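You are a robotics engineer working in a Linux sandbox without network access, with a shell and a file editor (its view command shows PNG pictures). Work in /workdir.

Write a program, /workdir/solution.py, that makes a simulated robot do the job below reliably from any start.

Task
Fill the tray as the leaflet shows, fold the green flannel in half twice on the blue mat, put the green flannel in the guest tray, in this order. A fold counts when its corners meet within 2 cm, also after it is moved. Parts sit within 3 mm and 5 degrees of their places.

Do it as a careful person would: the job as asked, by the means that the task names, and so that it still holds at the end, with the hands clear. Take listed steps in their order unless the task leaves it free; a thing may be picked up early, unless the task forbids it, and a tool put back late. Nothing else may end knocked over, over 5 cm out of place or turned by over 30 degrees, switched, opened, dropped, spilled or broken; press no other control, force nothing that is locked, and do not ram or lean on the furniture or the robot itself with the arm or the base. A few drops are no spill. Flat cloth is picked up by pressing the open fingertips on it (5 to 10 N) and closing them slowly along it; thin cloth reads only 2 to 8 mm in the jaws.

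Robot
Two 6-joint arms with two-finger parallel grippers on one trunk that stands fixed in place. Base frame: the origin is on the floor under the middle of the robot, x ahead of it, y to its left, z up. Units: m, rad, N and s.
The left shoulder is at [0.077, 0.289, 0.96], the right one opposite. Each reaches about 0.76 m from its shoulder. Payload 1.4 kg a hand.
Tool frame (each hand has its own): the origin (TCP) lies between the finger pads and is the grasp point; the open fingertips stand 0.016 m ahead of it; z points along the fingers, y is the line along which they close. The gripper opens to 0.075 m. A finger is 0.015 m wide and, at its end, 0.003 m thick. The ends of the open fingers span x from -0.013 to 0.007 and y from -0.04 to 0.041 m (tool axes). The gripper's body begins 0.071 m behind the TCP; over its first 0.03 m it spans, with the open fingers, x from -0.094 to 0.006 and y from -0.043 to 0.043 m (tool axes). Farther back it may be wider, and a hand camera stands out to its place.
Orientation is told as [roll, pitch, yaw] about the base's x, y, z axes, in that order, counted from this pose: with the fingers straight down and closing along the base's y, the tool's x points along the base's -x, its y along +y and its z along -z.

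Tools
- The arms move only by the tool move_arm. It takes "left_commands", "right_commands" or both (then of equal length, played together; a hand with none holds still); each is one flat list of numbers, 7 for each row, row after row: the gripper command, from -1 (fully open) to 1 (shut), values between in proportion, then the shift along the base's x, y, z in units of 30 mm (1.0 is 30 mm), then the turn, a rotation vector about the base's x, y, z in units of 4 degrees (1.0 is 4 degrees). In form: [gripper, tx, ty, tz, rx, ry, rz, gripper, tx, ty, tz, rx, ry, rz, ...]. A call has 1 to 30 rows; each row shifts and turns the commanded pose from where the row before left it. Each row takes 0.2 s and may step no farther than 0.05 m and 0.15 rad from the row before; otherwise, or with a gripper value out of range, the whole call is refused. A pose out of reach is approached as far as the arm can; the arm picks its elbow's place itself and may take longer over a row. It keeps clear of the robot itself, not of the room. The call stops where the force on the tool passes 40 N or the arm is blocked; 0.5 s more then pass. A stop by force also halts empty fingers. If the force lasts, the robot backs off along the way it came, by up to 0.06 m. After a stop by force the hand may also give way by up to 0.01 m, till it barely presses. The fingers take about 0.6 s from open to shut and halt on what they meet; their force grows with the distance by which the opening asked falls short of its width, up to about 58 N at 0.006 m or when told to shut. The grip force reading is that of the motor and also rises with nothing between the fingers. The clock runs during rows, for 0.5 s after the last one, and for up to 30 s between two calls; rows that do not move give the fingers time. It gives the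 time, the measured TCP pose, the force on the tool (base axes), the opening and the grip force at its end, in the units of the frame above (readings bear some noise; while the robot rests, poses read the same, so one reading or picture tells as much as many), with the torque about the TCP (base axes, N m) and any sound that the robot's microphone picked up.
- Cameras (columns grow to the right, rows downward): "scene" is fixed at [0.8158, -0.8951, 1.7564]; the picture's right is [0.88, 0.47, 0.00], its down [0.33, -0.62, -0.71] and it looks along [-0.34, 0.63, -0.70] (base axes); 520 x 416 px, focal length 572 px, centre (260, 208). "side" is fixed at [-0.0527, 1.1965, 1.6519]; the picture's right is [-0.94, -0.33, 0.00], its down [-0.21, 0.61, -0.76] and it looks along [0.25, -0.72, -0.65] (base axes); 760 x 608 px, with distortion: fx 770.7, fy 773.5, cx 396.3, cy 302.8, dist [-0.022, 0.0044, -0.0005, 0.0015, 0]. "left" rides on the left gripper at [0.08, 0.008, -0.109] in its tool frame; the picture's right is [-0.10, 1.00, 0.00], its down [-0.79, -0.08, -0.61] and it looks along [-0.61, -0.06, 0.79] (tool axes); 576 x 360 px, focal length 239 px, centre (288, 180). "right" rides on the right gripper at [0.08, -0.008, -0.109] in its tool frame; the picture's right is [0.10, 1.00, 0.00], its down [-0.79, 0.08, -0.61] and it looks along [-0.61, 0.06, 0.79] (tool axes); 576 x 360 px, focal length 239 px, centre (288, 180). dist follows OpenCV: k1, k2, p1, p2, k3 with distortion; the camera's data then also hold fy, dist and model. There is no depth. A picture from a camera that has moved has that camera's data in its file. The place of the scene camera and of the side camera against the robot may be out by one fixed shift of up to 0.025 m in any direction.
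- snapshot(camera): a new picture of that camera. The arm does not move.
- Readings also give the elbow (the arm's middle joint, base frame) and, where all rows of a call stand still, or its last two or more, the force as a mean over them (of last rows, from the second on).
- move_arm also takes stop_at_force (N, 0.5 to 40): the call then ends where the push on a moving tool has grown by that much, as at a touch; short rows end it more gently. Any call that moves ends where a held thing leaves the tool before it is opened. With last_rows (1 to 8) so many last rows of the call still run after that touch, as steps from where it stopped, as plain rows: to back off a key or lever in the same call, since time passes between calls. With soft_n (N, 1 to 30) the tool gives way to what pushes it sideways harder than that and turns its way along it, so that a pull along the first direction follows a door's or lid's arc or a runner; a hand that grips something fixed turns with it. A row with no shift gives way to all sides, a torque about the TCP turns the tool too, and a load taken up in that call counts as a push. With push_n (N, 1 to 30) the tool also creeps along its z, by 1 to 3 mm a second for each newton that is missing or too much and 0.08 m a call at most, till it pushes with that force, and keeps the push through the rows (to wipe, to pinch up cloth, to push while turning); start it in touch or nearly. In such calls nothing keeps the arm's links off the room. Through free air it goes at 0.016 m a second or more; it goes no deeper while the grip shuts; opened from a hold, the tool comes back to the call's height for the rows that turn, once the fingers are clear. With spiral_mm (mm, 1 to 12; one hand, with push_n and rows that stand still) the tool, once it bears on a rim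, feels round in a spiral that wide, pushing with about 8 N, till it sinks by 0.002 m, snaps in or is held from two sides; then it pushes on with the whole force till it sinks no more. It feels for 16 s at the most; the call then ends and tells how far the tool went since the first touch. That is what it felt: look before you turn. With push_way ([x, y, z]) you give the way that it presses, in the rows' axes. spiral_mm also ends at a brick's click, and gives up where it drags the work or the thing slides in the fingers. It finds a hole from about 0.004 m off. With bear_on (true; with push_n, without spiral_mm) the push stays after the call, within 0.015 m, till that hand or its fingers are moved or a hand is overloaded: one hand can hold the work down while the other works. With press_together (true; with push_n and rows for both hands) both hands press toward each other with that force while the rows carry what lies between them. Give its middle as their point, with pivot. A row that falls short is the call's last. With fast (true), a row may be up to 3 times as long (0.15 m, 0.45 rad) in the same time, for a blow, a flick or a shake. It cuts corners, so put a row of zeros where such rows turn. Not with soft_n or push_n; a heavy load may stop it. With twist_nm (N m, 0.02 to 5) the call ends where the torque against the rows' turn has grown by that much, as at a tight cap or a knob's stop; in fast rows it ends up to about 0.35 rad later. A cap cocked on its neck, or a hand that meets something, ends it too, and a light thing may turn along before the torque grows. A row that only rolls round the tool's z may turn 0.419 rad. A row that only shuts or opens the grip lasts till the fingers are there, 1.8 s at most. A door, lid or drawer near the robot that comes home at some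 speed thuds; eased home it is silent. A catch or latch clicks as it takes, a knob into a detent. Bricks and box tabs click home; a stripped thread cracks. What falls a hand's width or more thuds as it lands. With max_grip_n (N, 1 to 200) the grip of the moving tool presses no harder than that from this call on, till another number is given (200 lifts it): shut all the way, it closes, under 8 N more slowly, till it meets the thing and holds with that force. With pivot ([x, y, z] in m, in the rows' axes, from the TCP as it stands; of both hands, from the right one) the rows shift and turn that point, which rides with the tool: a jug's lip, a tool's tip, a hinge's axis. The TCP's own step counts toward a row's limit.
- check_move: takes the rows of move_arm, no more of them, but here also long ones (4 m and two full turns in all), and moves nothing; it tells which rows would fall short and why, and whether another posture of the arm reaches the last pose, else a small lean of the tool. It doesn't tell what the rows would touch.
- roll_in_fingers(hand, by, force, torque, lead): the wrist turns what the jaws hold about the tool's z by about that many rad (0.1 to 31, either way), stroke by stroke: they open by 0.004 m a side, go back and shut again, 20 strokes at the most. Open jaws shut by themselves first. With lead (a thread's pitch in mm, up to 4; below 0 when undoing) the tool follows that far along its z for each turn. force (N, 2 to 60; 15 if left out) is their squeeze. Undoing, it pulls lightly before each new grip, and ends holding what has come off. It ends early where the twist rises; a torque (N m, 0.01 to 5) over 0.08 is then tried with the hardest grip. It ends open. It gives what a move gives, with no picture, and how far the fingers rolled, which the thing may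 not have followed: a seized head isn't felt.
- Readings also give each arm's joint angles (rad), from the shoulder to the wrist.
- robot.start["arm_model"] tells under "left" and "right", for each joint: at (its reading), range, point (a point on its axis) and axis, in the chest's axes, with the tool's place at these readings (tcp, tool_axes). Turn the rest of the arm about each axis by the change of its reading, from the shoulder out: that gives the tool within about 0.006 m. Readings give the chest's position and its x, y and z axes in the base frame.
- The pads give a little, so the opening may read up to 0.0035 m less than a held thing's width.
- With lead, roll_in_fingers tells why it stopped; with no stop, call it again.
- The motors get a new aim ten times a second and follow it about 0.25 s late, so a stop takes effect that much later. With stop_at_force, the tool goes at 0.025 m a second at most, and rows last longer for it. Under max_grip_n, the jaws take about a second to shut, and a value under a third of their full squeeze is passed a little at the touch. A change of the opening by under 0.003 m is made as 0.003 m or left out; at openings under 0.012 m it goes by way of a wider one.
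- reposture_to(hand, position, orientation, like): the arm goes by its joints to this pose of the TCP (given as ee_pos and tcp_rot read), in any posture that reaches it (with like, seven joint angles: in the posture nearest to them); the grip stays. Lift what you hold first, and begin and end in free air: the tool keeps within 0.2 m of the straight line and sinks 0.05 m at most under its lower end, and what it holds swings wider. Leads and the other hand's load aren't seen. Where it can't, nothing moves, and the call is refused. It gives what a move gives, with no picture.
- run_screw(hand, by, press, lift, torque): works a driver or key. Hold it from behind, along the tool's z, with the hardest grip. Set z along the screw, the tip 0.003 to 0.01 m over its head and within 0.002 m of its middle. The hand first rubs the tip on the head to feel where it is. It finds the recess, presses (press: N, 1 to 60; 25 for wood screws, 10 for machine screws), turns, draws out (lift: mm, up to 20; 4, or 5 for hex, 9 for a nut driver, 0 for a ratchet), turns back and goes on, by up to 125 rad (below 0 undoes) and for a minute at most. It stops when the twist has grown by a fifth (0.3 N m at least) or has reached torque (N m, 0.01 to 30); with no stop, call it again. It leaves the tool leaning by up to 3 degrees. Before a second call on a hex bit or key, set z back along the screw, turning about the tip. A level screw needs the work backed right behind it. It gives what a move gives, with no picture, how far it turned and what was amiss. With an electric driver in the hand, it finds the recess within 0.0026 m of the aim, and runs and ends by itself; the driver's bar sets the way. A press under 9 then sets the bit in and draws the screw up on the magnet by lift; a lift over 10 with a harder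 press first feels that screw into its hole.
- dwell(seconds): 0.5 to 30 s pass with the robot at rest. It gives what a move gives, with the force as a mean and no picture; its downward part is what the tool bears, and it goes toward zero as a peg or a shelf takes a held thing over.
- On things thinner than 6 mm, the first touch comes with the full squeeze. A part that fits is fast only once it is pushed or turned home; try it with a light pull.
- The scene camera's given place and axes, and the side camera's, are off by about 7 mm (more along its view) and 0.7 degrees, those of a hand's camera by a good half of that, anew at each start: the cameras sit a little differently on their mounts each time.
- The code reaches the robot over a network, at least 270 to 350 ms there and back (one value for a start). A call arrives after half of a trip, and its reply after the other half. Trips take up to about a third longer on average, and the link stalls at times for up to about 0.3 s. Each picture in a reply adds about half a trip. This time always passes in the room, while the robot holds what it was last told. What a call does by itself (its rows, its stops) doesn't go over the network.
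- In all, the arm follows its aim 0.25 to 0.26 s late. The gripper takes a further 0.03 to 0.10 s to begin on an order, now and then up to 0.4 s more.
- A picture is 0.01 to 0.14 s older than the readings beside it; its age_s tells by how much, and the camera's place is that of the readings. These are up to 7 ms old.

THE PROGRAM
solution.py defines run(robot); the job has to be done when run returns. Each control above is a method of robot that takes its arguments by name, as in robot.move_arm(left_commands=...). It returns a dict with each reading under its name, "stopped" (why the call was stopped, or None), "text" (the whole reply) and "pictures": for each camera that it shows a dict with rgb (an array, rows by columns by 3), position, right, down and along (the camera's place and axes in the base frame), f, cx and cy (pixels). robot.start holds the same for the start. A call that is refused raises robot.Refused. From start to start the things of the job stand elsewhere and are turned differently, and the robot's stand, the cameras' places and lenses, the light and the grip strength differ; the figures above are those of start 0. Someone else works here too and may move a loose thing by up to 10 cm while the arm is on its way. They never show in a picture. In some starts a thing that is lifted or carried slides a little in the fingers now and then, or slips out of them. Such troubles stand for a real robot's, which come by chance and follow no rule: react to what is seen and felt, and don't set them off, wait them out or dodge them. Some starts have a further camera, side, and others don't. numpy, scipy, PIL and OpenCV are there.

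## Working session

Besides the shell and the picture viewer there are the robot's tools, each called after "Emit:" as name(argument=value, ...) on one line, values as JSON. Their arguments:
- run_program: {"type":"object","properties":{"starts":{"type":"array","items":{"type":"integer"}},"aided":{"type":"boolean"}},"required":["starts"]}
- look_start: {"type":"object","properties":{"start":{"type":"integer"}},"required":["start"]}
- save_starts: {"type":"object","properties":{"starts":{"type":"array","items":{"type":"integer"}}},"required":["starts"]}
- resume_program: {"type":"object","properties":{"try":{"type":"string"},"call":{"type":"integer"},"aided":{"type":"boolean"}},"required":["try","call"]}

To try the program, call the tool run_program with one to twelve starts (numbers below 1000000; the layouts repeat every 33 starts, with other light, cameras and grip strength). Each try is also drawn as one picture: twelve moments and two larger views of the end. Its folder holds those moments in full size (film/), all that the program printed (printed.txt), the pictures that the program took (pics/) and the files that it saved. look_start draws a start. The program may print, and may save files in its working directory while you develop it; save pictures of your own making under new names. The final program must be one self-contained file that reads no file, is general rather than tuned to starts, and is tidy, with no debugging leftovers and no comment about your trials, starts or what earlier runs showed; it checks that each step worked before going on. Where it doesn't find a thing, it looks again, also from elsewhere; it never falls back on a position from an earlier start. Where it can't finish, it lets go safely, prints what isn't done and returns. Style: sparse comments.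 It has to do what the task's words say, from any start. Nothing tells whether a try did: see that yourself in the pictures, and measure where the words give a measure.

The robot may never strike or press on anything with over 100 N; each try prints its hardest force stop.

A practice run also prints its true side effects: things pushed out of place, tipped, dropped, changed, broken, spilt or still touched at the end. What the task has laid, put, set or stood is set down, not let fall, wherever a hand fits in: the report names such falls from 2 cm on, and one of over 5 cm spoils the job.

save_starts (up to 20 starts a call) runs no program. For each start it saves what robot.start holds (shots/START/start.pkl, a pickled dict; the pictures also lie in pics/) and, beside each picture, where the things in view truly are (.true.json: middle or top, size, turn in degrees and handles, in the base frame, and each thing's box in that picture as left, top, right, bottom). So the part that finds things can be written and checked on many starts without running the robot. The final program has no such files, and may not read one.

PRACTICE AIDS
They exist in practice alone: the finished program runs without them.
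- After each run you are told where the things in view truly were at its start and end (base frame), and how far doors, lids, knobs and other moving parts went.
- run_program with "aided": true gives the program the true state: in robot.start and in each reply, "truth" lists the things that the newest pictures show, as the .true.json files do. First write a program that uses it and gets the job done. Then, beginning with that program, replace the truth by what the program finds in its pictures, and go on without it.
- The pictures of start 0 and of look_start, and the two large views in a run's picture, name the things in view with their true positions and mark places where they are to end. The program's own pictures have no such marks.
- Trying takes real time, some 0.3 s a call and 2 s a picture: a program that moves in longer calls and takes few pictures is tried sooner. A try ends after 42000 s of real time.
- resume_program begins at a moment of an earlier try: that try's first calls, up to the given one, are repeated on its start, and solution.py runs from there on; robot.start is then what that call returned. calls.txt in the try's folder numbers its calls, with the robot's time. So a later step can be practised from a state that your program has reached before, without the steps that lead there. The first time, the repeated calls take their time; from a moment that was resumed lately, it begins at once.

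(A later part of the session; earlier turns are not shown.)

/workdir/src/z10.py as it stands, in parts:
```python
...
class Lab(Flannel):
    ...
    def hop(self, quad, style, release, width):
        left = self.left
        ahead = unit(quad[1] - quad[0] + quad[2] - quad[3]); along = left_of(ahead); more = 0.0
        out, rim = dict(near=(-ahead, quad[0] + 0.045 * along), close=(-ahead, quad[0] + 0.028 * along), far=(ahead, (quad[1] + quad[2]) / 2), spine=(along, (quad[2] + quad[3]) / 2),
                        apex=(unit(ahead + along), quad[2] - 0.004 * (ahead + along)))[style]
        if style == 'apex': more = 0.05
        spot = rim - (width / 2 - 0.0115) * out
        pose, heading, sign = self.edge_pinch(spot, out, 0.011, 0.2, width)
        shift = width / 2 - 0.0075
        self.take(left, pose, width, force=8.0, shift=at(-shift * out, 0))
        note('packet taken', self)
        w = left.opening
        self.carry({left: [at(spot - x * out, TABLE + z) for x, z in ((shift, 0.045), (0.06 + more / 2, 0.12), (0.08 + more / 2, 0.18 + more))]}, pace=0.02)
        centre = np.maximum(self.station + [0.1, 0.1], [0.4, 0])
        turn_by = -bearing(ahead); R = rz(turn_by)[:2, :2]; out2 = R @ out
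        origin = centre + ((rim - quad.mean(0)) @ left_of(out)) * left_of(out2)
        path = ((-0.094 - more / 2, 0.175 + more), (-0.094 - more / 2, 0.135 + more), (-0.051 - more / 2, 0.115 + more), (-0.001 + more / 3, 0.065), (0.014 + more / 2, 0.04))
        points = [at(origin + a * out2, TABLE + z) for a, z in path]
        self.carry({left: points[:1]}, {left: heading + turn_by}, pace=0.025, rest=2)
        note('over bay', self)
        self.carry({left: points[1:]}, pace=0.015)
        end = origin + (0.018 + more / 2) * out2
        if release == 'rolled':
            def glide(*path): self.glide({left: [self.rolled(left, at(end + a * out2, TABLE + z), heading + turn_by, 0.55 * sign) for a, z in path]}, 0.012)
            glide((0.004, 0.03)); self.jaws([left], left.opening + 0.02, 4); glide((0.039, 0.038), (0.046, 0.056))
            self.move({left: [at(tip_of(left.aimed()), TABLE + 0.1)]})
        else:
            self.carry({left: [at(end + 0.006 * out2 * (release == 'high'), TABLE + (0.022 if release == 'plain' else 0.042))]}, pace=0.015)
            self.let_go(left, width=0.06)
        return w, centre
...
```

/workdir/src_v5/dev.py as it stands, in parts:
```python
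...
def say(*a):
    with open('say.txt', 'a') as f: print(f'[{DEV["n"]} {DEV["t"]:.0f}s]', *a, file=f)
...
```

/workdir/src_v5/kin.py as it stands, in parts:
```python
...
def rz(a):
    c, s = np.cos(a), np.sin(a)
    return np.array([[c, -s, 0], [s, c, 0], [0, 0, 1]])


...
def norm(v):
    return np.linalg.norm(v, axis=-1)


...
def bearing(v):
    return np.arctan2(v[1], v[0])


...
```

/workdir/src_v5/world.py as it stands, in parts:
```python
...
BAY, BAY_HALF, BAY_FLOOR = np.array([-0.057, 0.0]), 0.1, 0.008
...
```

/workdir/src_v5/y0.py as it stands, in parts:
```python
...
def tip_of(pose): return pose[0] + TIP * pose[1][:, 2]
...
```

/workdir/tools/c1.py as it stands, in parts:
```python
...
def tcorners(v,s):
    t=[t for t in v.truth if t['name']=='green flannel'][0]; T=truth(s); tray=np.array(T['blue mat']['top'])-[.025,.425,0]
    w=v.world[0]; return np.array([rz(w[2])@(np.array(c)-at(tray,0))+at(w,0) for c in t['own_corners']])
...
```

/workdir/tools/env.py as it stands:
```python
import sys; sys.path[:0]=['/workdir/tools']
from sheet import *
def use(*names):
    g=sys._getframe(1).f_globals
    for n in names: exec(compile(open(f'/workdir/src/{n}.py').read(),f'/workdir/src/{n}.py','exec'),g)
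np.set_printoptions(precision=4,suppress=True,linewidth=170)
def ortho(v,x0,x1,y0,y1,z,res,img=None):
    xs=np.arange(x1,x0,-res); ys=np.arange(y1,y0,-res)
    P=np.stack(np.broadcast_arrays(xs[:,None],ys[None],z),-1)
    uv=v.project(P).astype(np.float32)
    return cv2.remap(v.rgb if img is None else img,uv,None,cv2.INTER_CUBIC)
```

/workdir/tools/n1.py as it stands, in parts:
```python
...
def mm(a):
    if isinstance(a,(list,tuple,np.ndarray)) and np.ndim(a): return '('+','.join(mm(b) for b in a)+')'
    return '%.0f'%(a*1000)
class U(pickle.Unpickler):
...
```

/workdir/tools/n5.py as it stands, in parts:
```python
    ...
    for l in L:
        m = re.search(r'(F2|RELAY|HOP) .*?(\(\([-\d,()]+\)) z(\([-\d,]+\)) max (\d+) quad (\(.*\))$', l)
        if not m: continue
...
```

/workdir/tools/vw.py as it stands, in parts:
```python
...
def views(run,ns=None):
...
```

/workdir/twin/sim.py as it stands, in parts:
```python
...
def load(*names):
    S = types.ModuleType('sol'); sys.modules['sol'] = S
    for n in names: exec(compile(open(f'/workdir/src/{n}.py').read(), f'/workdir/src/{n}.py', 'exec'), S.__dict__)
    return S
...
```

View /workdir/v/a.png

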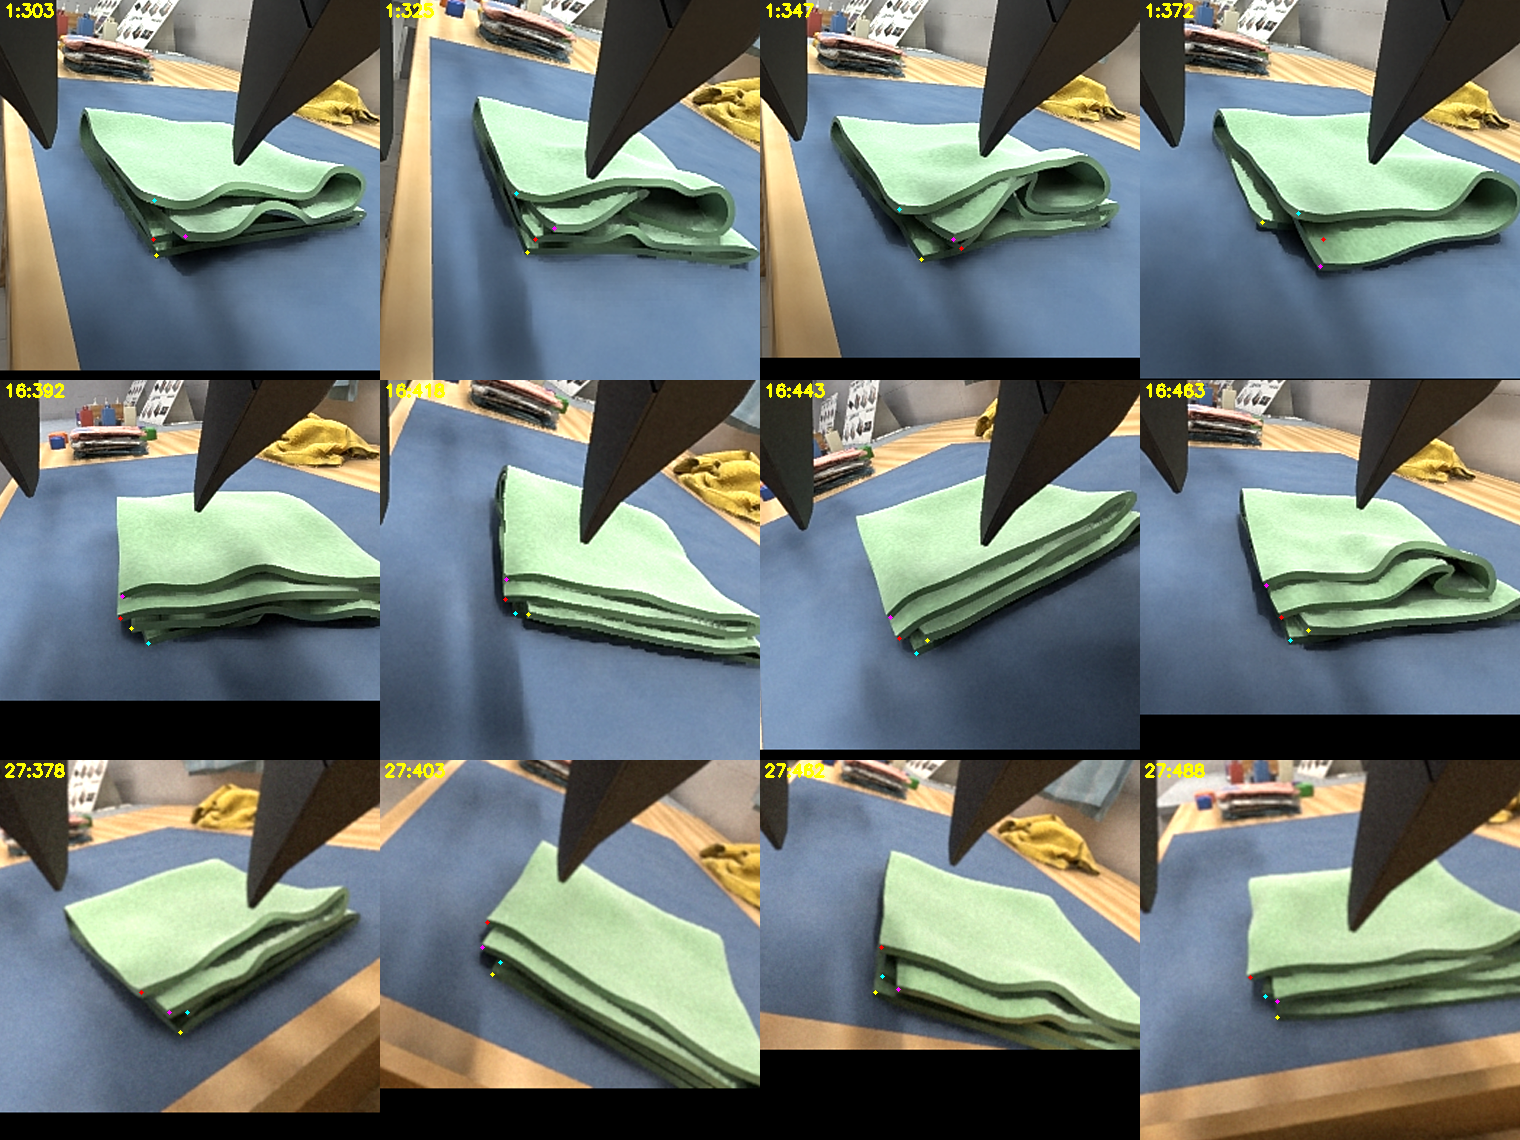

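```bash
cd /workdir/tools && cat n1.py n4.py; grep -n "TUNE = " ../src/z*.py ../src_v5/z*.py | cut -c1-220; ls ../runs | tail -30 | tr '\n' ' '; ls ../runs/046_start0
```

```text
from env import *
import re
use('kin')
def mm(a):
    if isinstance(a,(list,tuple,np.ndarray)) and np.ndim(a): return '('+','.join(mm(b) for b in a)+')'
    return '%.0f'%(a*1000)
class U(pickle.Unpickler):
    def find_class(s,m,n):
        try: return super().find_class(m,n)
        except Exception: return type(n,(),{})
for run in sys.argv[1].split(','):
  for d in sorted(glob.glob(f'/workdir/runs/{run}_start*')):
    log=U(open(d+'/notes.pkl','rb')).load(); txt=open(d+'/say.txt').read()
    ids=re.findall(r'peek BAY.* ids (\d) (\d) (\d) (\d)',txt)
    if not ids: continue
    ids=[int(i) for i in ids[0]]; print(d.split('/')[-1])
    for tag,a,c,h in log:
        if tag in sys.argv[2].split(','):
            pose,w=h['left']; R=pose[1]; e=c[ids]-tip_of(pose)
            head=bearing(-R[:,0]) ; e2=e@rz(head-np.pi/2)
            print('  ',tag[:10].ljust(10),'w%.1f'%(w*1e3),'h%.2f'%head,mm(e2))
    print('  ',re.findall(r"F2 T.*?max \d+",txt)[0]); print('  ',re.findall(r"BAY T.*?max \d+",txt)[0])
exec(open('n1.py').read().split('for run in')[0])
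for run in sys.argv[1].split(','):
  for d in sorted(glob.glob(f'/workdir/runs/{run}_start*')):
    log=U(open(d+'/notes.pkl','rb')).load(); txt=open(d+'/say.txt').read()
    res=re.findall(r"F1 T-B (\S+) T'-B' (\S+) B moved (\S+)",txt); j=0
    for k,(tag,a,c,h) in enumerate(log):
        if tag=='near taken': c0,h0=c,h
        if tag=='down' and j<len(res):
            R,L=tip_of(h['right'][0]),tip_of(h['left'][0]); r,l=norm(c-R).argmin(),norm(c-L).argmin()
            br,bl=(2*r-l)%4,(2*l-r)%4
            lean=np.arccos(-h0['right'][0][1][2,2])
            print(d.split('/')[-1][9:].ljust(3),'ln%.2f'%lean,'R w%.1f>%.1f'%(h0['right'][1]*1e3,h['right'][1]*1e3),mm(c0[r]-tip_of(h0['right'][0])).ljust(14),mm(c[r]-R).ljust(14),'tip-B',mm(R-c[br]).ljust(12),'=>',res[j][0].ljust(12),'| L w%.1f'%(h['left'][1]*1e3),mm(c0[l]-tip_of(h0['left'][0])).ljust(12),mm(c[l]-L).ljust(13),mm(L-c[bl]).ljust(12),'=>',res[j][1].ljust(12),res[j][2]); j+=1
../src/z10.py:2:TUNE = dict(xr=0.033, xl=0.039, yr=-0.008, yl=0.003, y2=0.036, d3=0.045, roll=0.55, z=0.02, open=0.022,
../src/z3.py:2:TUNE = dict(x=0.042, yr=-0.005, yl=-0.012, x2=0.0, y2=0.048)
../src/z4.py:2:TUNE = dict(mx=0.0, mw=0.07, mf=8.0, sroll=0.2)
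../src/z5.py:2:TUNE = dict(x=0.033, yr=-0.003, yl=-0.012, y2=0.042, in2=0.02, w2=0.06, sh2=0.0, sh3=0.0, flip=1)
../src/z6.py:2:TUNE = dict(x=0.033, yr=-0.003, yl=-0.012, y2=0.033, in2=0.02, w2=0.06, sh2=0.026, d2=0.07)
../src/z7.py:2:TUNE = {}
../src/z8.py:2:TUNE = dict(xr=0.033, xl=0.033, yr=-0.003, yl=-0.012, y2=0.033, d3=0.065, roll=0.55, z=0.02, open=0.022)
../src/z9.py:2:TUNE = dict(xr=0.033, xl=0.039, yr=-0.008, yl=0.003, y2=0.033, d3=0.065, roll=0.55, z=0.02, open=0.022)
../src_v5/z3.py:2:TUNE = dict(x=0.042, yr=-0.005, yl=-0.012, x2=0.0, y2=0.048)
../src_v5/z4.py:2:TUNE = dict(mx=0.0, mw=0.07, mf=8.0, sroll=0.2)
../src_v5/z5.py:2:TUNE = dict(x=0.033, yr=-0.003, yl=-0.012, y2=0.042, in2=0.02, w2=0.06, sh2=0.0, sh3=0.0, flip=1)
../src_v5/z6.py:2:TUNE = dict(x=0.033, yr=-0.003, yl=-0.012, y2=0.033, in2=0.02, w2=0.06, sh2=0.026, d2=0.07)
../src_v5/z7.py:2:TUNE = {}
../src_v5/z8.py:2:TUNE = dict(xr=0.033, xl=0.033, yr=-0.003, yl=-0.012, y2=0.033, d3=0.065, roll=0.55, z=0.02, open=0.022)
../src_v5/z9.py:2:TUNE = dict(xr=0.033, xl=0.039, yr=-0.008, yl=0.003, y2=0.033, d3=0.065, roll=0.55, z=0.02, open=0.022)
045_start27 045_start31 045_start5 045_start6 045_start8 045_start9 046_start0 046_start10 046_start11 046_start15 046_start2 046_start20 046_start27 046_start31 046_start5 046_start6 046_start8 046_start9 047_start1 047_start12 047_start13 047_start14 047_start16 047_start17 047_start19 047_start27 047_start3 047_start31 047_start4 047_start7 calls.txt
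film
film.png
notes.pkl
pics
printed.txt
rig_232.pkl
rig_260.pkl
say.txt
solution.py
views.pkl
```

```bash
cd /workdir/tools && cat > n6.py <<'EOF'
exec(open('n1.py').read().split('for run in')[0])
rows=[]
for run in sys.argv[1].split(','):
  for d in sorted(glob.glob(f'/workdir/runs/{run}_start*')):
    log=U(open(d+'/notes.pkl','rb')).load(); txt=open(d+'/say.txt').read()
    res=re.findall(r"F1 T-B (\S+) T'-B' (\S+) B moved (\S+)",txt); j=0
    for k,(tag,a,c,h) in enumerate(log):
        if tag=='near taken': c0,h0=c,h
        if tag=='laid': c1,h1,a1=c,h,a
        if tag=='down' and j<len(res):
            R,L=tip_of(h['right'][0]),tip_of(h['left'][0]); r,l=norm(c-R).argmin(),norm(c-L).argmin()
            br,bl=(2*r-l)%4,(2*l-r)%4
            R1,L1=tip_of(h1['right'][0]),tip_of(h1['left'][0])
            tb,tb2=np.array(eval(res[j][0])),np.array(eval(res[j][1]))
            print(d.split('/')[-1][1:].replace('_start',':').ljust(6),'R w%.1f'%(h['right'][1]*1e3),mm(c[r]-R).ljust(13),'land',mm(a1[0][0]-R1[:2]+[.1,0]).ljust(10),'tip-B',mm(R-c[br]).ljust(12),'=>',res[j][0].ljust(11),'| L w%.1f'%(h['left'][1]*1e3),mm(c[l]-L).ljust(13),mm(a1[0][1]-L1[:2]+[.1,0]).ljust(9),mm(L-c[bl]).ljust(12),'=>',res[j][1].ljust(11),'err',mm(c1[[br,bl],:2]-np.array(a1[0]))); j+=1
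EOF
python n6.py 046,047
```

```text
46:0   R w4.7 (-8,-13,7)    land (7,-22)    tip-B (33,13,21)   => (12,-2,5)   | L w3.7 (-2,10,0)     (-8,5)    (39,-10,15)  => (-5,-7,6)   err ((-0,-2),(-0,0))
46:10  R w5.8 (-1,-12,1)    land (23,-13)   tip-B (34,8,18)    => (23,-4,10)  | L w6.6 (-12,5,11)    (18,23)   (42,-10,17)  => (-6,-15,13) err ((-4,1),(-3,-1))
46:10  R w3.9 (-3,-12,-3)   land (16,-21)   tip-B (37,5,14)    => (14,-3,4)   | L w3.6 (-4,8,0)      (5,8)     (41,-9,17)   => (5,-5,6)    err ((-2,1),(-2,-0))
46:11  R w4.8 (-4,-13,3)    land (-15,13)   tip-B (33,7,17)    => (7,0,9)     | L w3.8 (2,8,0)       (3,37)    (34,-14,17)  => (-4,-6,5)   err ((1,-3),(4,-0))
46:15  R w5.8 (-5,-16,-0)   land (7,0)      tip-B (31,7,14)    => (10,-5,4)   | L w4.1 (-3,10,0)     (30,24)   (37,-18,9)   => (-9,-7,5)   err ((4,-4),(-1,0))
46:2   R w4.3 (-4,-13,3)    land (48,-21)   tip-B (34,14,15)   => (1,-2,5)    | L w4.0 (-4,9,-1)     (30,8)    (40,-8,19)   => (-5,-4,6)   err ((-1,-4),(-3,-1))
46:20  R w2.8 (-3,-3,-3)    land (21,-0)    tip-B (35,12,21)   => (16,8,7)    | L w6.2 (-7,11,0)     (16,31)   (45,-8,17)   => (3,-5,6)    err ((-1,-4),(-6,-1))
46:27  R w3.6 (-7,-16,5)    land (15,-14)   tip-B (29,13,12)   => (4,-1,5)    | L w4.0 (-4,9,5)      (17,23)   (35,-15,15)  => (-16,-10,1) err ((4,-4),(0,-1))
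46:27  R w4.0 (-7,-20,3)    land (8,-17)    tip-B (35,9,19)    => (4,-2,6)    | L w4.0 (-4,8,3)      (10,8)    (31,-2,17)   => (-12,-8,2)  err ((-1,-2),(8,-9))
46:5   R w5.1 (-9,-0,12)    land (12,-18)   tip-B (35,8,13)    => (21,5,18)   | L w4.0 (1,8,-1)      (3,15)    (34,-8,17)   => (1,-2,6)    err ((-1,-2),(4,-2))
46:5   R w4.6 (-6,-10,5)    land (2,-21)    tip-B (35,8,16)    => (4,-1,6)    | L w4.0 (-0,8,-1)     (11,10)   (37,-14,16)  => (-5,-9,5)   err ((1,-1),(2,3))
46:6   R w5.1 (-5,-11,5)    land (-1,-5)    tip-B (32,10,21)   => (9,3,7)     | L w6.4 (-5,9,6)      (22,30)   (36,-16,11)  => (-4,-4,14)  err ((1,-3),(1,-1))
46:6   R w3.0 (-2,-10,2)    land (8,-14)    tip-B (33,13,19)   => (39,6,5)    | L w3.8 (0,12,-2)     (3,21)    (38,-10,17)  => (20,-1,6)   err ((0,-3),(-0,-3))
46:8   R w3.4 (-11,5,16)    land (5,-14)    tip-B (37,9,14)    => (8,0,19)    | L w3.8 (-4,6,2)      (7,21)    (39,-14,16)  => (1,-8,6)    err ((-2,-2),(-0,0))
46:9   R w7.0 (-3,-16,-4)   land (9,-17)    tip-B (32,10,15)   => (2,2,5)     | L w6.0 (-4,7,5)      (11,10)   (39,-9,17)   => (-8,-4,5)   err ((2,-4),(0,-2))
47:1   R w4.4 (-2,-8,2)     land (17,-19)   tip-B (36,9,21)    => (12,0,8)    | L w3.5 (-1,8,-1)     (3,7)     (40,-9,17)   => (6,-4,7)    err ((-3,-2),(-0,0))
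47:12  R w4.0 (1,-12,-3)    land (-8,-3)    tip-B (33,7,20)    => (21,-5,5)   | L w5.0 (2,8,-2)      (9,30)    (37,-14,18)  => (44,-10,5)  err ((0,-1),(2,1))
47:12  R w4.0 (-2,-10,4)    land (41,-25)   tip-B (31,13,10)   => (0,6,5)     | L w6.5 (-1,12,0)     (19,8)    (36,-10,17)  => (-9,-1,8)   err ((-1,-3),(2,-1))
47:13  R w4.1 (0,-11,-2)    land (22,-19)   tip-B (37,11,20)   => (16,0,3)    | L w5.4 (-3,10,-2)    (7,17)    (41,-10,17)  => (2,-3,7)    err ((-2,1),(0,0))
47:14  R w3.5 (-4,-11,6)    land (-5,-3)    tip-B (32,6,20)    => (17,-5,5)   | L w3.9 (-0,13,1)     (13,26)   (38,-19,16)  => (-1,-7,6)   err ((0,0),(-1,2))
47:16  R w5.9 (-3,-8,4)     land (6,-5)     tip-B (38,7,20)    => (29,1,6)    | L w6.3 (-2,12,1)     (18,23)   (37,-12,17)  => (0,-1,8)    err ((-4,-0),(1,-1))
47:16  R w5.5 (-5,-8,3)     land (10,-11)   tip-B (35,7,21)    => (18,-2,8)   | L w5.7 (-2,9,1)      (21,19)   (42,-13,16)  => (-4,-5,5)   err ((-0,-2),(-3,1))
47:17  R w2.7 (1,-6,0)      land (-0,-12)   tip-B (34,8,14)    => (21,5,6)    | L w3.7 (1,11,1)      (-1,18)   (37,-11,10)  => (11,-1,4)   err ((-2,-2),(2,1))
47:19  R w3.5 (-4,-9,-2)    land (6,3)      tip-B (38,9,20)    => (14,6,7)    | L w4.1 (-16,4,18)    (23,30)   (43,-15,14)  => (3,2,12)    err ((-3,-3),(-6,1))
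47:27  R w4.0 (1,-20,-8)    land (2,-5)     tip-B (39,10,27)   => (29,-15,9)  | L w3.6 (-4,4,4)      (5,28)    (36,-16,16)  => (-3,-19,6)  err ((-4,-1),(2,-1))
47:27  R w3.2 (-2,-6,2)     land (-3,-10)   tip-B (29,8,15)    => (13,1,7)    | L w4.0 (-4,10,-0)    (-12,15)  (40,-10,17)  => (5,-3,6)    err ((4,-3),(-0,1))
47:3   R w3.8 (0,-12,-2)    land (10,-9)    tip-B (34,9,18)    => (10,2,5)    | L w5.2 (-1,9,-1)     (5,21)    (36,-10,13)  => (4,-1,6)    err ((-1,-0),(4,0))
47:3   R w4.5 (-8,-7,12)    land (17,-12)   tip-B (35,10,15)   => (14,0,8)    | L w4.0 (1,9,-1)      (22,13)   (37,-13,17)  => (-4,0,4)    err ((-1,-3),(1,2))
47:31  R w6.1 (-12,-7,13)   land (17,-14)   tip-B (33,8,20)    => (4,3,19)    | L w2.7 (-13,-4,25)   (18,20)   (37,-18,15)  => (-1,-21,10) err ((-0,-0),(0,0))
47:31  R w3.1 (-13,-14,19)  land (32,-22)   tip-B (37,9,20)    => (6,1,12)    | L w4.1 (-9,7,10)     (17,9)    (41,-15,16)  => (5,0,11)    err ((-3,-0),(-2,1))
47:4   R w3.2 (2,-7,-2)     land (3,-3)     tip-B (31,3,17)    => (21,-1,5)   | L w4.0 (6,12,1)      (33,28)   (33,-13,17)  => (-11,-4,2)  err ((1,1),(5,0))
47:4   R w3.6 (-5,7,15)     land (1,-19)    tip-B (34,5,20)    => (15,-7,6)   | L w3.6 (6,10,-2)     (15,12)   (29,-12,6)   => (16,-6,-1)  err ((0,2),(7,0))
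```

```bash
cd /workdir && for d in runs/045_start* runs/046_start*; do grep -hE "\] (F2|BAY) |packet taken" $d/say.txt | sed -e 's/ quad .*//' -e 's/| T .*| l/| l/' | cut -c1-150 | sed "s/^/${d:5} /"; done; sed -n 1,70p src/z9.py | cut -c1-220
```

```text
045_start20 [276 680s] F2 T,B',T' ((-3,1),(0,11),(-2,-2)) z(3,9,31,18) max 13
045_start20 [292 721s] packet taken | l 3 (-20,-31,-2) w12.3
045_start20 [302 745s] BAY T,B',T' ((1,1),(7,-8),(-5,0)) z(11,17,34,25) max 14
045_start27 [219 578s] F2 T,B',T' ((21,4),(2,9),(3,-8)) z(4,9,33,25) max 22
045_start27 [235 619s] packet taken | l 1 (-14,-21,4) w10.4
045_start27 [245 648s] BAY T,B',T' ((9,23),(-2,-9),(-17,-1)) z(11,11,40,29) max 35
046_start0 [250 668s] F2 T,B',T' ((9,-1),(4,12),(-4,7)) z(3,8,47,38) max 15
046_start0 [267 710s] packet taken | l 0 (-28,-20,7) w10.0
046_start0 [277 740s] BAY T,B',T' ((-11,-15),(-5,-2),(-6,1)) z(11,14,41,26) max 19
046_start10 [390 1048s] F2 T,B',T' ((4,4),(5,11),(15,-11)) z(3,9,27,25) max 24
046_start10 [406 1090s] packet taken | l 3 (-16,-26,-5) w11.1
046_start10 [416 1125s] BAY T,B',T' ((7,0),(10,-3),(-13,-11)) z(11,17,35,31) max 24
046_start11 [348 910s] F2 T,B',T' ((4,5),(-2,-1),(-4,-20)) z(3,9,23,18) max 26
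046_start11 [364 953s] packet taken | l 3 (-14,-32,-0) w11.2
046_start11 [374 988s] BAY T,B',T' ((8,-1),(5,5),(-16,10)) z(11,16,30,21) max 26
046_start15 [287 774s] F2 T,B',T' ((8,-1),(6,3),(-1,-11)) z(3,10,40,38) max 16
046_start15 [303 817s] packet taken | l 1 (-22,-20,2) w10.2
046_start15 [313 847s] BAY T,B',T' ((4,-2),(10,-1),(-5,11)) z(11,17,29,24) max 19
046_start2 [351 907s] F2 T,B',T' ((1,2),(2,14),(-13,26)) z(3,9,48,66) max 29
046_start2 [367 947s] packet taken | l 3 (-36,-24,-19) w11.8
046_start2 [377 972s] BAY T,B',T' ((-8,-32),(-1,-6),(0,7)) z(13,21,60,67) max 40
046_start20 [484 1297s] F2 T,B',T' ((14,8),(-5,17),(-12,15)) z(3,8,33,7) max 27
046_start20 [499 1335s] packet taken | l 3 (-34,-40,3) w11.5
046_start20 [509 1360s] BAY T,B',T' ((4,2),(9,10),(12,24)) z(11,16,27,11) max 27
046_start27 [418 1174s] F2 T,B',T' ((3,-1),(1,-14),(-7,-13)) z(3,8,27,22) max 16
046_start27 [434 1217s] packet taken | l 0 (-19,-17,7) w11.9
046_start27 [444 1248s] BAY T,B',T' ((-9,-6),(-18,0),(-17,5)) z(11,17,31,23) max 18
046_start5 [401 1072s] F2 T,B',T' ((3,3),(-5,10),(0,-1)) z(4,9,23,16) max 12
046_start5 [418 1120s] packet taken | l 0 (-37,-40,14) w10.6
046_start5 [428 1146s] BAY T,B',T' ((-8,-12),(1,3),(-11,-16)) z(11,16,31,26) max 22
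046_start6 [187 519s] F2 T,B',T' ((8,6),(1,3),(-3,-10)) z(3,9,36,19) max 19
046_start6 [203 560s] packet taken | l 1 (-25,-15,-10) w12.1
046_start6 [213 595s] BAY T,B',T' ((3,1),(-4,8),(-18,3)) z(11,16,25,11) max 21
046_start8 [156 400s] F2 T,B',T' ((5,-1),(-3,6),(-1,-6)) z(3,9,23,18) max 12
046_start8 [172 442s] packet taken | l 1 (-23,-24,-2) w13.0
046_start8 [182 468s] BAY T,B',T' ((-9,-15),(0,-9),(-12,-4)) z(11,17,29,23) max 17
046_start9 [305 814s] F2 T,B',T' ((-2,3),(2,-15),(-7,-15)) z(3,8,23,14) max 19
046_start9 [321 855s] packet taken | l 0 (-22,-29,13) w12.5
046_start9 [331 879s] BAY T,B',T' ((-1,0),(-18,-4),(-20,0)) z(11,17,29,18) max 20

TUNE = dict(xr=0.033, xl=0.039, yr=-0.008, yl=0.003, y2=0.033, d3=0.065, roll=0.55, z=0.02, open=0.022)
def rel(rig, ids):
    c = corners(rig)[ids]
    return mm(c[1:, :2] - c[0, :2]) + ' z' + mm(c[:, 2] - TABLE) + ' max ' + mm(norm(c[:, None, :2] - c[:, :2]).max())
def worst(rig):
    c = corners(rig)[:, :2]; return norm(c[:, None] - c).max()
def peeks(f, arm, spot, heading, tag, ids, ways=((0, 0.15), (0.8, 0.9), (0, 1.0), (-0.8, 0.9))):
    target = at(spot, f.floor(spot + 0.02 * towards(heading)) + 0.012); ns = []
    for off, tilt in ways:
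        v = f.peek([arm], target, heading + off, tilt); ns.append(v and v.n)
    say('peek', tag, *ns, 'ids', *ids)
def one_round(f, rng, ends):
    rig = f.rig
    below = f.fold_once(ends)
    held = [a for a in DEV['log'] if a[0] == 'down'][-1]
    T, T2 = (norm(held[2] - tip_of(held[3][h][0])).argmin() for h in ('right', 'left'))
    ids = [(2 * T - T2) % 4, T, (2 * T2 - T) % 4, T2]
    ways = ((0, 0.15), (0.6, 0.8), (-0.6, 0.8))
    peeks(f, f.left, below[1], -np.pi / 4, 'F1', ids[2:], ways)
    peeks(f, f.right, below[0], np.pi / 4, 'F1', ids[:2], ways)
    rig.park(f.right)
    q = f.survey(0.008).quad()
    c = corners(rig)[ids]; say('F1 T-B', mm(c[1] - c[0]), "T'-B'", mm(c[3] - c[2]), 'B moved', mm(c[[0, 2], :2] - below), 'quad', mm(q - c[0, :2]))
    if max(norm((c[1] - c[0])[:2]), norm((c[3] - c[2])[:2])) > 0.018:
        return f.reopen(q)
    save_rig(rig, DEV['tray'])
    f.fold_again(q)
    q = f.survey(0.014, (0.0,)).quad(); say("F2 T,B',T'", rel(rig, ids), 'quad', mm(q - corners(rig)[ids[0], :2]))
    f.make_way()
    peeks(f, f.right, q[0], np.pi / 4, 'F2', ids)
    rig.park(f.right)
    if worst(rig) > 0.045: return
    save_rig(rig, DEV['tray'])
    TUNE['d3'] = float(rng.choice([0.045, 0.065]))
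    f.stow(q)
    centre = carry(flat_pose(rig.world.tray), at(BAY, 0))[:2]
    q = f.survey(0.022, (centre[1] - f.station[1] - 0.02,)).quad()
    say("BAY T,B',T'", rel(rig, ids), 'quad', mm(q - centre), 'd3', mm(TUNE['d3']))
    peeks(f, f.left, q[3], -np.pi / 4, 'BAY', ids)
def cloth_lab(rig, until):
    f = Flannel(rig)
    rng = np.random.default_rng(int(rig.world.tray[0] * 1e6))
    say('station', f.station, f.mat_corner)
    tries, o = 0, None
    while DEV['t'] < until:
        try:
            if o is None or not o.near_edge(): o = f.survey(0.005 + 0.005 * f.folds, more=True)
            ends = o.near_edge(); note('SURVEY', f, ends and [c.tip - f.station for c in ends], o.area / SHEET ** 2)
            if ends is None or tries > 2 or f.folds:
                tries = 0; o = f.spread(o); continue
            tries += 1; o = None
            if not f.corner_pinch(f.right, ends[0]):
                f.hand_over(ends[0]); note('handed over', f); continue
            one_round(f, rng, ends); tries = 0
        except Trouble as e:
            note('TROUBLE', f, str(e), [t.name for t in traceback.extract_tb(e.__traceback__)[1:5]]); o = None
            with contextlib.suppress(Trouble): f.recover()
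def fake_fill(rig):
    tray = Fixtures(rig.world)
    for part in kit(tray):
        part.put(part.seat, tray); rig.things.append(part)
    return rig
def run(robot):
    cloth_lab(fake_fill(begin(robot)), 1150)
```

```bash
cd /workdir/tools && cat > n7.py <<'EOF'
exec(open('n1.py').read().split('for run in')[0])
for d in sorted(glob.glob('/workdir/runs/04[567]_start*')):
    try: log=U(open(d+'/notes.pkl','rb')).load()
    except Exception: continue
    txt=open(d+'/say.txt').read().split('\n')
    ev=[l for l in txt if re.search(r'\] (F2 |RELAY|HOP|BAY |packet taken|over bay|peek F1)',l)]
    took=[e for e in log if e[0]=='packet taken']; over=[e for e in log if e[0]=='over bay']; i=j=-1; ids=[0]*4; k=0
    for l in ev:
        if 'peek F1' in l:
            a=[int(x) for x in l.split('ids ')[1].split()]
            if k%2==0: ids[2:]=a
            else: ids[:2]=a
            k+=1; continue
        if 'packet taken' in l: i+=1; continue
        if 'over bay' in l: j+=1; continue
        r=np.array(eval(re.findall(r'(\(\([-\d,()]+\)) z\(',l)[-1]),float); z=re.findall(r' z(\([-\d,]+\))',l)[-1]
        if 'BAY' in l: r=np.stack([-r[:,1],r[:,0]],1)
        if 'BAY' in l or 'HOP near' in l or 'HOP close' in l:
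            name=' '.join(l.split()[3:6]) if 'HOP' in l else 'bay '+l.split()[-1]
            out=[]
            for e in (took[i],over[j]):
                pose,w=e[3]['left']; c=e[2][[ids[0],ids[1],ids[2],ids[3]]]-tip_of(pose); head=bearing(-pose[1][:,0]); c=c@rz(head-np.pi/2)
                out.append(c)
            f=lambda a:'('+','.join('%3.0f'%x for x in a)+')'
            t,o=out
            print(d.split('/')[-1][1:].replace('_start',':').ljust(5),name.ljust(14),'w%4.1f'%(w*1e3),'y',f(last[:,1]),f((t[1:,1]-t[0,1])*1e3),f((o[1:,1]-o[0,1])*1e3),f(r[:,1]),'| x',f(last[:,0]),f(r[:,0]),'| held x',f(o[:,0]*1e3),'z',f(o[:,2]*1e3),z)
        last=r
EOF
python n7.py
```

```text
45:20 bay 45         w11.8 y (  1, 11, -2) (  0,-10, -8) (  0, -9,-10) (  1,  7, -5) | x ( -3,  0, -2) ( -1,  8, -0) | held x ( -0, -0,-17,-16) z ( 50, 50, -4,  9) (11,17,34,25)
45:27 bay 45         w 9.4 y (  4,  9, -8) (  0,  7,  0) (  0,  8,  0) (  9, -2,-17) | x ( 21,  2,  3) (-23,  9,  1) | held x (-16,-16,-18,-16) z (  7,  7,  5,  7) (11,11,40,29)
46:0  bay 45         w 9.5 y ( -1, 12,  7) (-15, -5,-13) ( -9, -8,-15) (-11, -5, -6) | x (  9,  4, -4) ( 15,  2, -1) | held x (-30,-22,  6, -8) z ( -0, -5, 52, 48) (11,14,41,26)
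46:10 bay 45         w10.3 y (  4, 11,-11) ( -2, 11,-14) ( -2,  2,-23) (  7, 10,-13) | x (  4,  5, 15) ( -0,  3, 11) | held x (-17,-13, 11, 12) z ( -4, 31, 47, 31) (11,17,35,31)
46:11 bay 65         w10.9 y (  5, -1,-20) (  5,  1,-12) (  3,  6,-18) (  8,  5,-16) | x (  4, -2, -4) (  1, -5,-10) | held x (-15,-15, 20,-24) z ( -1, 18, 56, 26) (11,16,30,21)
46:15 bay 45         w 8.8 y ( -1,  3,-11) (-12, -3,-15) (-14, -4,-16) (  4, 10, -5) | x (  8,  6, -1) (  2,  1,-11) | held x (-16,-10, 10,  5) z (  7,  8, 52, 54) (11,17,29,24)
46:2  bay 65         w11.5 y (  2, 14, 26) (-17,-21, -4) (-29,-32,-22) ( -8, -1,  0) | x (  1,  2,-13) ( 32,  6, -7) | held x (-36,-27, 17,-41) z (-20,-11, 48, 45) (13,21,60,67)
46:20 bay 65         w11.2 y (  8, 17, 15) (-11,-10, -1) (-12, -5,  0) (  4,  9, 12) | x ( 14, -5,-12) ( -2,-10,-24) | held x (-38, -7,-11,-15) z (  8,  5, 35,  4) (11,16,27,11)
46:27 bay 45         w11.2 y ( -1,-14,-13) ( -9, -7,-10) (-10, -9,-14) ( -9,-18,-17) | x (  3,  1, -7) (  6, -0, -5) | held x (-17,-14, 15,  4) z ( 10, 15, 62, 60) (11,17,31,23)
46:5  bay 65         w10.6 y (  3, 10, -1) ( -2,  6, -9) (-13, -4,-19) ( -8,  1,-11) | x (  3, -5,  0) ( 12, -3, 16) | held x (-34,-18,  4, -1) z (  8, 16, 50, 24) (11,16,31,26)
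46:6  bay 65         w10.7 y (  6,  3,-10) (-13,-24,-25) (-18,-42,-32) (  3, -4,-18) | x (  8,  1, -3) ( -1, -8, -3) | held x (-25,-19,-17,-32) z (-15, -1, 43, -3) (11,16,25,11)
46:8  bay 45         w11.2 y ( -1,  6, -6) ( -4, -0, -6) ( -4, -2,-10) ( -9,  0,-12) | x (  5, -3, -1) ( 15,  9,  4) | held x (-20,-14, -5,-13) z ( -3, 29, 48, 43) (11,17,29,23)
46:9  bay 65         w11.8 y (  3,-15,-15) (  4,-10,-12) (  2,-18,-12) ( -1,-18,-20) | x ( -2,  2, -7) ( -0,  4, -0) | held x (-23,-21,-19,-35) z ( -3,  9, 37, 11) (11,17,29,18)
47:13 near high 62   w12.9 y (  0, 16, -1) ( -3, -3,-20) ( -5, -3,-21) (  1, 11, -8) | x ( 13, -3,  2) (  0,  3,  8) | held x (-26,-23,  5,  4) z ( 13, 21, 49, 39) (3,9,24,17)
47:14 near plain 62  w 7.6 y (-11, 13, -5) (-24, 13,-13) (-24, 12,-12) (-20,  1,-18) | x ( 20,  2, 13) ( 19, 18, 18) | held x (-11, -9,  0,  3) z ( 13,  1, 35, 22) (9,12,48,33)
47:14 near high 62   w10.3 y (-20,  1,-18) (-28, -1,-22) (-15, 10,-10) (-21, -5,-15) | x ( 19, 18, 18) ( 24, 26, 22) | held x (-16,-18, 11,  6) z ( 30, 11, 33, 25) (3,9,27,19)
47:14 near plain 62  w 8.5 y ( -4, 10, 11) ( -7,  4,  5) (-14, -2, -2) (-14,-14, -7) | x (-27,-26,-27) (  1, 11,  2) | held x (-14, -1,  3, -2) z (-19, 17, 30, 27) (3,34,41,42)
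47:16 close plain 75 w11.3 y ( -3, 12,  3) (  1,  9,  1) (  1,  9,  1) (  5, 18, 10) | x ( 10, -1,  0) ( -7, -9,-12) | held x ( -3,-10, -5, -4) z (  3,  3, 30, 21) (3,9,19,12)
47:16 near rolled 62 w13.2 y (  5, 18, 10) (-19, -5,-14) (-23, -7,-17) ( -6, 10,  1) | x ( -7, -9,-12) (  4, -8, -8) | held x (-29,-12,  3, -6) z (  4, 29, 46, 44) (3,9,16,10)
47:16 near high 75   w11.3 y ( -6, 10,  1) ( -4,  9,  1) ( -5,  9,  1) ( -5, 18,  6) | x (  4, -8, -8) (  6, -2, -4) | held x (-18,-12,-12,-13) z ( -0, 19, 20, 16) (3,10,16,11)
47:17 near rolled 75 w10.5 y (  5,  8, -3) (  4, 10, -3) (  4,  9, -4) ( -3, 14, -7) | x ( 12, -6,  3) ( 18, -5,  6) | held x (-21, -8, -8, -7) z (  4, 30, 50, 46) (3,8,7,12)
47:17 near plain 62  w 7.5 y ( -2, 22,  5) ( -5, 13,  5) ( -3, 15,  4) (-10,  8,-10) | x ( 19, -1, 18) ( 30, 20, 37) | held x (-14, -3, -4,  6) z ( 18, 10, 18, 15) (3,9,11,15)
47:27 near high 75   w10.1 y (  2, 14,  0) ( -4,  9, -2) ( -4,  9, -2) (  4, 24,  7) | x (  7,-10, -4) (  2,-11,-10) | held x (-21,-17, -9,-14) z ( -2, 11, 26, 20) (3,9,15,11)
47:27 near high 62   w 7.6 y (  4, 12, -6) ( 10, 13, -2) ( 10, 15, -2) (  6, 24,  3) | x (  2,-12, -2) (  4, -7,  3) | held x ( -8, -3,  3, -5) z (  9, 15, 44, 32) (3,9,18,15)
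47:27 near rolled 75 w11.2 y (  5, 10, -6) (  7,  5, -8) (  7,  6, -7) ( 13, 17,  1) | x (  3, -1,  8) ( -4,-11,  1) | held x (-11, -5, -4, -2) z ( 20, 24, 40, 32) (3,7,18,12)
47:3  close plain 62 w 8.8 y (  1, 17, -4) ( -1, 18, -4) ( -2, 17, -6) ( -3, 10,-13) | x (  2,-10,  2) (  4, -5,  4) | held x ( -3, -2,  2,  3) z ( 13, 16, 44, 31) (4,15,33,21)
47:3  near plain 75  w11.7 y ( -3, 10,-13) (-11, -0,-22) (-12,  1,-23) (  3, 10,-10) | x (  4, -5,  4) (  3,  3,  9) | held x (-39,-20,-15,-19) z ( 17, 19, 27, 32) (3,9,19,13)
47:4  close plain 62 w 7.9 y (  9, 19, 13) (  7, 13, 11) (  6, 12, 10) (  4,  0,  1) | x (  6,  3, -1) (  8, 14,  6) | held x ( -7, -2,  3, -2) z ( 11, 16, 33, 33) (12,23,52,43)
```

```bash
mkdir -p /workdir/net && cd /workdir/tools && cat > d1.py <<'EOF'
# collect real peeks -> ../net/real_RUN.pkl (rgb, camera, true corners in layer order)
from c1 import *
import re, os
for run in sys.argv[1].split(','):
    out=[]
    for d in sorted(glob.glob(f'/workdir/runs/{run}_start*')):
        s=int(d.split('start')[1]); want={}
        for g,l in enumerate(re.findall(r'peek (\w+) (.*?) ids ([\d ]+)',open(d+'/say.txt').read())):
            for n in l[1].split():
                if n!='None': want[int(n)]=(l[0],[int(i) for i in l[2].split()],g)
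        if not want: continue
        for v in views(d.split('/')[-1],want):
            tag,ids,g=want[v.n]
            if not any(t['name']=='green flannel' for t in v.truth): continue
            C=tcorners(v,s%33 if s>39 else s)
            out.append(dict(run=run,start=s,n=v.n,tag=tag,group=f'{run}:{s}:{g}',ids=ids,all=C,C=C[ids],png=v.png,pose=v.pose,focal=v.focal,centre=v.centre,camera=v.camera,free=cv2.imencode('.png',v.free)[1],cast=v.cast,world=v.world))
    pickle.dump(out,open(f'../net/real_{run}.pkl','wb')); print(run,len(out),len({o['group'] for o in out}),[sum(o['tag']==t for o in out) for t in ('F1','F2','BAY')])
EOF
sed -n 1,135p ../src/cam.py; python d1.py 045,046,047
```

```text
# ---------------------------------------------------------------- pictures

def sample(image, uv):
    flat = np.clip(uv, -9e3, 9e3).astype(np.float32).reshape(-1, 2)
    grid = np.resize(flat, (len(flat) // 1024 + 1, 1024, 2))
    out = cv2.remap(image, grid, None, cv2.INTER_LINEAR, borderMode=cv2.BORDER_REPLICATE)
    return out.reshape(-1, *image.shape[2:])[:len(flat)].reshape(uv.shape[:-1] + image.shape[2:])


def slopes(image, blur):
    soft = cv2.GaussianBlur(image, (0, 0), blur)
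    return np.dstack([cv2.Sobel(soft, -1, 1, 0), cv2.Sobel(soft, -1, 0, 1)]) / 8


def across(image, uv, normals, reach):
    """Profiles of an image across edge points, in quarter pixels, and their offsets."""
    offsets = np.arange(-reach - 1.5, reach + 1.51, 0.25)
    along = normals[:, ::-1] * [1, -1]
    line = uv[:, None] + offsets[:, None] * normals[:, None]
    return sum(sample(image, line + k * along[:, None]) for k in (-1, 0, 1)) / 3, offsets


def rises(profiles):
    return 4 * ndimage.gaussian_filter1d(profiles, 2.5, axis=1, order=1)


def peaks(strength, offsets):
    """Where along each profile the strength peaks, and how high; 0 if it does so at an end."""
    strength, offsets = strength[:, 5:-5], offsets[5:-5]
    best = strength.argmax(1)
    i = np.clip(best, 1, len(offsets) - 2)
    a, b, c = (strength[np.arange(len(i)), i + k] for k in (-1, 0, 1))
    return offsets[i] + 0.125 * np.clip((a - c) / np.minimum(a - 2 * b + c, -1e-9), -1, 1), b * (best == i)


class View:
    def __init__(self, picture):
        self.rgb = np.ascontiguousarray(picture['rgb'], np.uint8)
        self.focal = np.array([picture['f'], picture.get('fy', picture['f'])], float)
        self.centre = np.array([picture['cx'], picture['cy']], float) - 0.5
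        if np.any(picture.get('dist', 0)):
            K = np.vstack([np.c_[np.diag(self.focal), self.centre], UP])
            self.rgb = cv2.undistort(self.rgb, K, np.array(picture['dist'], float))
        axes = np.array([picture['right'], picture['down'], picture['along']]).T
        self.given = self.pose = np.array(picture['position'], float), Rot.from_matrix(axes).as_matrix()
        self.colour = self.rgb.astype(np.float32) + 4
        self.light = self.colour[..., 0] + self.colour[..., 1]
        self.blue = (self.colour[..., 2] - self.colour[..., 0]) / (1.5 * np.percentile(self.colour[::4, ::4], 75))
        self.free = np.ones(self.rgb.shape[:2], np.uint8)
        self.hues, self.maps = None, {}

    def lens(self):
        """A copy without the pixels."""
        bare = copy.copy(self)
        bare.rgb = bare.colour = bare.light = bare.blue = bare.free = bare.hues = bare.maps = None
        return bare

    def local(self, points, pose=None):
        p, R = pose or self.pose
        return (np.asarray(points) - p) @ R

    def project(self, points, pose=None):
        c = self.local(points, pose)
        return c[..., :2] / np.maximum(c[..., 2:], 1e-3) * self.focal + self.centre

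    def rays(self, uv):
        xy = (np.asarray(uv, float) - self.centre) / self.focal
        return np.concatenate([xy, np.ones_like(xy[..., :1])], -1) @ self.pose[1].T

    def on_plane(self, uv, z):
        d = self.rays(uv)
        return self.pose[0] + d * ((z - self.pose[0][2]) / np.minimum(d[..., 2:], -1e-6))

    def sees(self, uv, border=3):
        h, w = self.free.shape
        u, v = np.moveaxis(np.round(np.clip(uv, -9e3, 9e3)).astype(int), -1, 0)
        inside = (u >= border) & (u < w - border) & (v >= border) & (v < h - border)
        return inside & (self.free[np.clip(v, 0, h - 1), np.clip(u, 0, w - 1)] > 0)

    def normals(self, points, tangents, pose=None):
        t = unit(self.project(points + 1e-4 * tangents, pose) - self.project(points, pose))
        return t[:, ::-1] * [-1, 1]

    def pull(self, points, normals, pose=None):
        """How far points move along their picture normals per metre that they move in the room."""
        c = self.local(points, pose)
        n = normals * self.focal / c[:, 2:]
        return np.c_[n, -(n * c[:, :2]).sum(1) / c[:, 2]] @ (pose or self.pose)[1].T

    def hull(self, points, pose=None, grow=0):
        mask = np.zeros_like(self.free)
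        corners = cv2.convexHull(np.round(np.clip(self.project(points, pose), -3e3, 3e3) * 8).astype(np.int32))
        cv2.fillConvexPoly(mask, corners, 1, shift=3)
        if grow:
            cv2.polylines(mask, [corners], True, 1, 2 * grow, shift=3)
        return mask > 0

    def mask_gripper(self, mount, opening):
        for side in (-1, 1):
            slices = finger_corners(opening, side)
            for pair in zip(slices, slices[1:]):
                self.free[self.hull(np.vstack(pair), mount, 2)] = 0
        body = list(itertools.product((-0.095, 0.008), (-0.046, 0.046), (-0.058, -0.1)))
        self.free[self.hull(body, mount, 2)] = 0


# Edges of the open fingers as their camera sees them, in mm in the tool's frame.
FINGER_EDGES = np.array([
    [5.1, -39.8, 15.8, 5.1, -44.5, -10.8], [5.3, -44.2, -10.9, 5.6, -59.4, -47.8], [-6.5, -37.2, 15.4, 2.3, -37.5, 16.2],
    [-44.7, -38.8, -27.8, -4.9, -36.7, 16.7], [5.5, 38.6, 15.9, -3.7, 38.1, 14.7], [-5.2, 37.6, 15.8, -52.6, 40.5, -37.2],
    [5.1, 45.7, -11.1, 5.0, 41.0, 15.7], [5.5, 62.8, -53.2, 5.3, 45.4, -11.2], [5.2, -38.4, 15.1, 7.1, -40.3, 14.1],
    [5.8, 41.1, 15.3, 4.3, 38.4, 15.7], [11.9, -56.3, -55.6, 3.6, -61.8, -67.6], [7.7, 61.3, -60.0, 7.5, 61.1, -53.9]]) / 1000


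def fit_mount(views, mount):
    """The camera's true pose in the tool's frame, from the outline of the open fingers."""
    view, image = views[0], np.mean([v.light for v in views], 0)
    spans = [(e[:3], e[3:], np.linspace(0.15, 0.85, max(3, int(norm(e[3:] - e[:3]) / 0.003)))) for e in FINGER_EDGES]
    points = np.vstack([a + shares[:, None] * (b - a) for a, b, shares in spans])
    normals = view.normals(points, np.vstack([np.tile(unit(b - a), (len(shares), 1)) for a, b, shares in spans]), mount)
    shifts = np.array(list(itertools.product(np.arange(-0.011, 0.0111, 0.001), repeat=3)))
    slope = sample(slopes(np.sqrt(image), 2), view.project(points[::2] - shifts[:, None], mount))
    twist = np.r_[shifts[np.clip((slope * normals[::2]).sum(-1), -0.15, 0.35).sum(1).argmax()], 0, 0, 0]
    prior = np.diag(0.2 / np.repeat([0.004, 0.004], 3) ** 2)
    for reach in (4, 4, 3, 3, 2, 2, 2):
        pose = nudged(mount, twist)
        profiles, offsets = across(image, view.project(points, pose), normals, reach)
        miss, strength = peaks(rises(profiles), offsets)
        weight = (strength > 10) / (1 + (miss / (0.2 * reach)) ** 2)
        pull = view.pull(points, normals, pose)
        J = -np.c_[pull, cross(points - pose[0], pull)]
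        twist = twist + np.linalg.solve(J.T * weight @ J + prior, J.T @ (weight * miss) - prior @ twist)
    return nudged(mount, twist)
045 18 6 [4, 8, 6]
046 157 51 [73, 43, 41]
047 150 68 [64, 86, 0]
```

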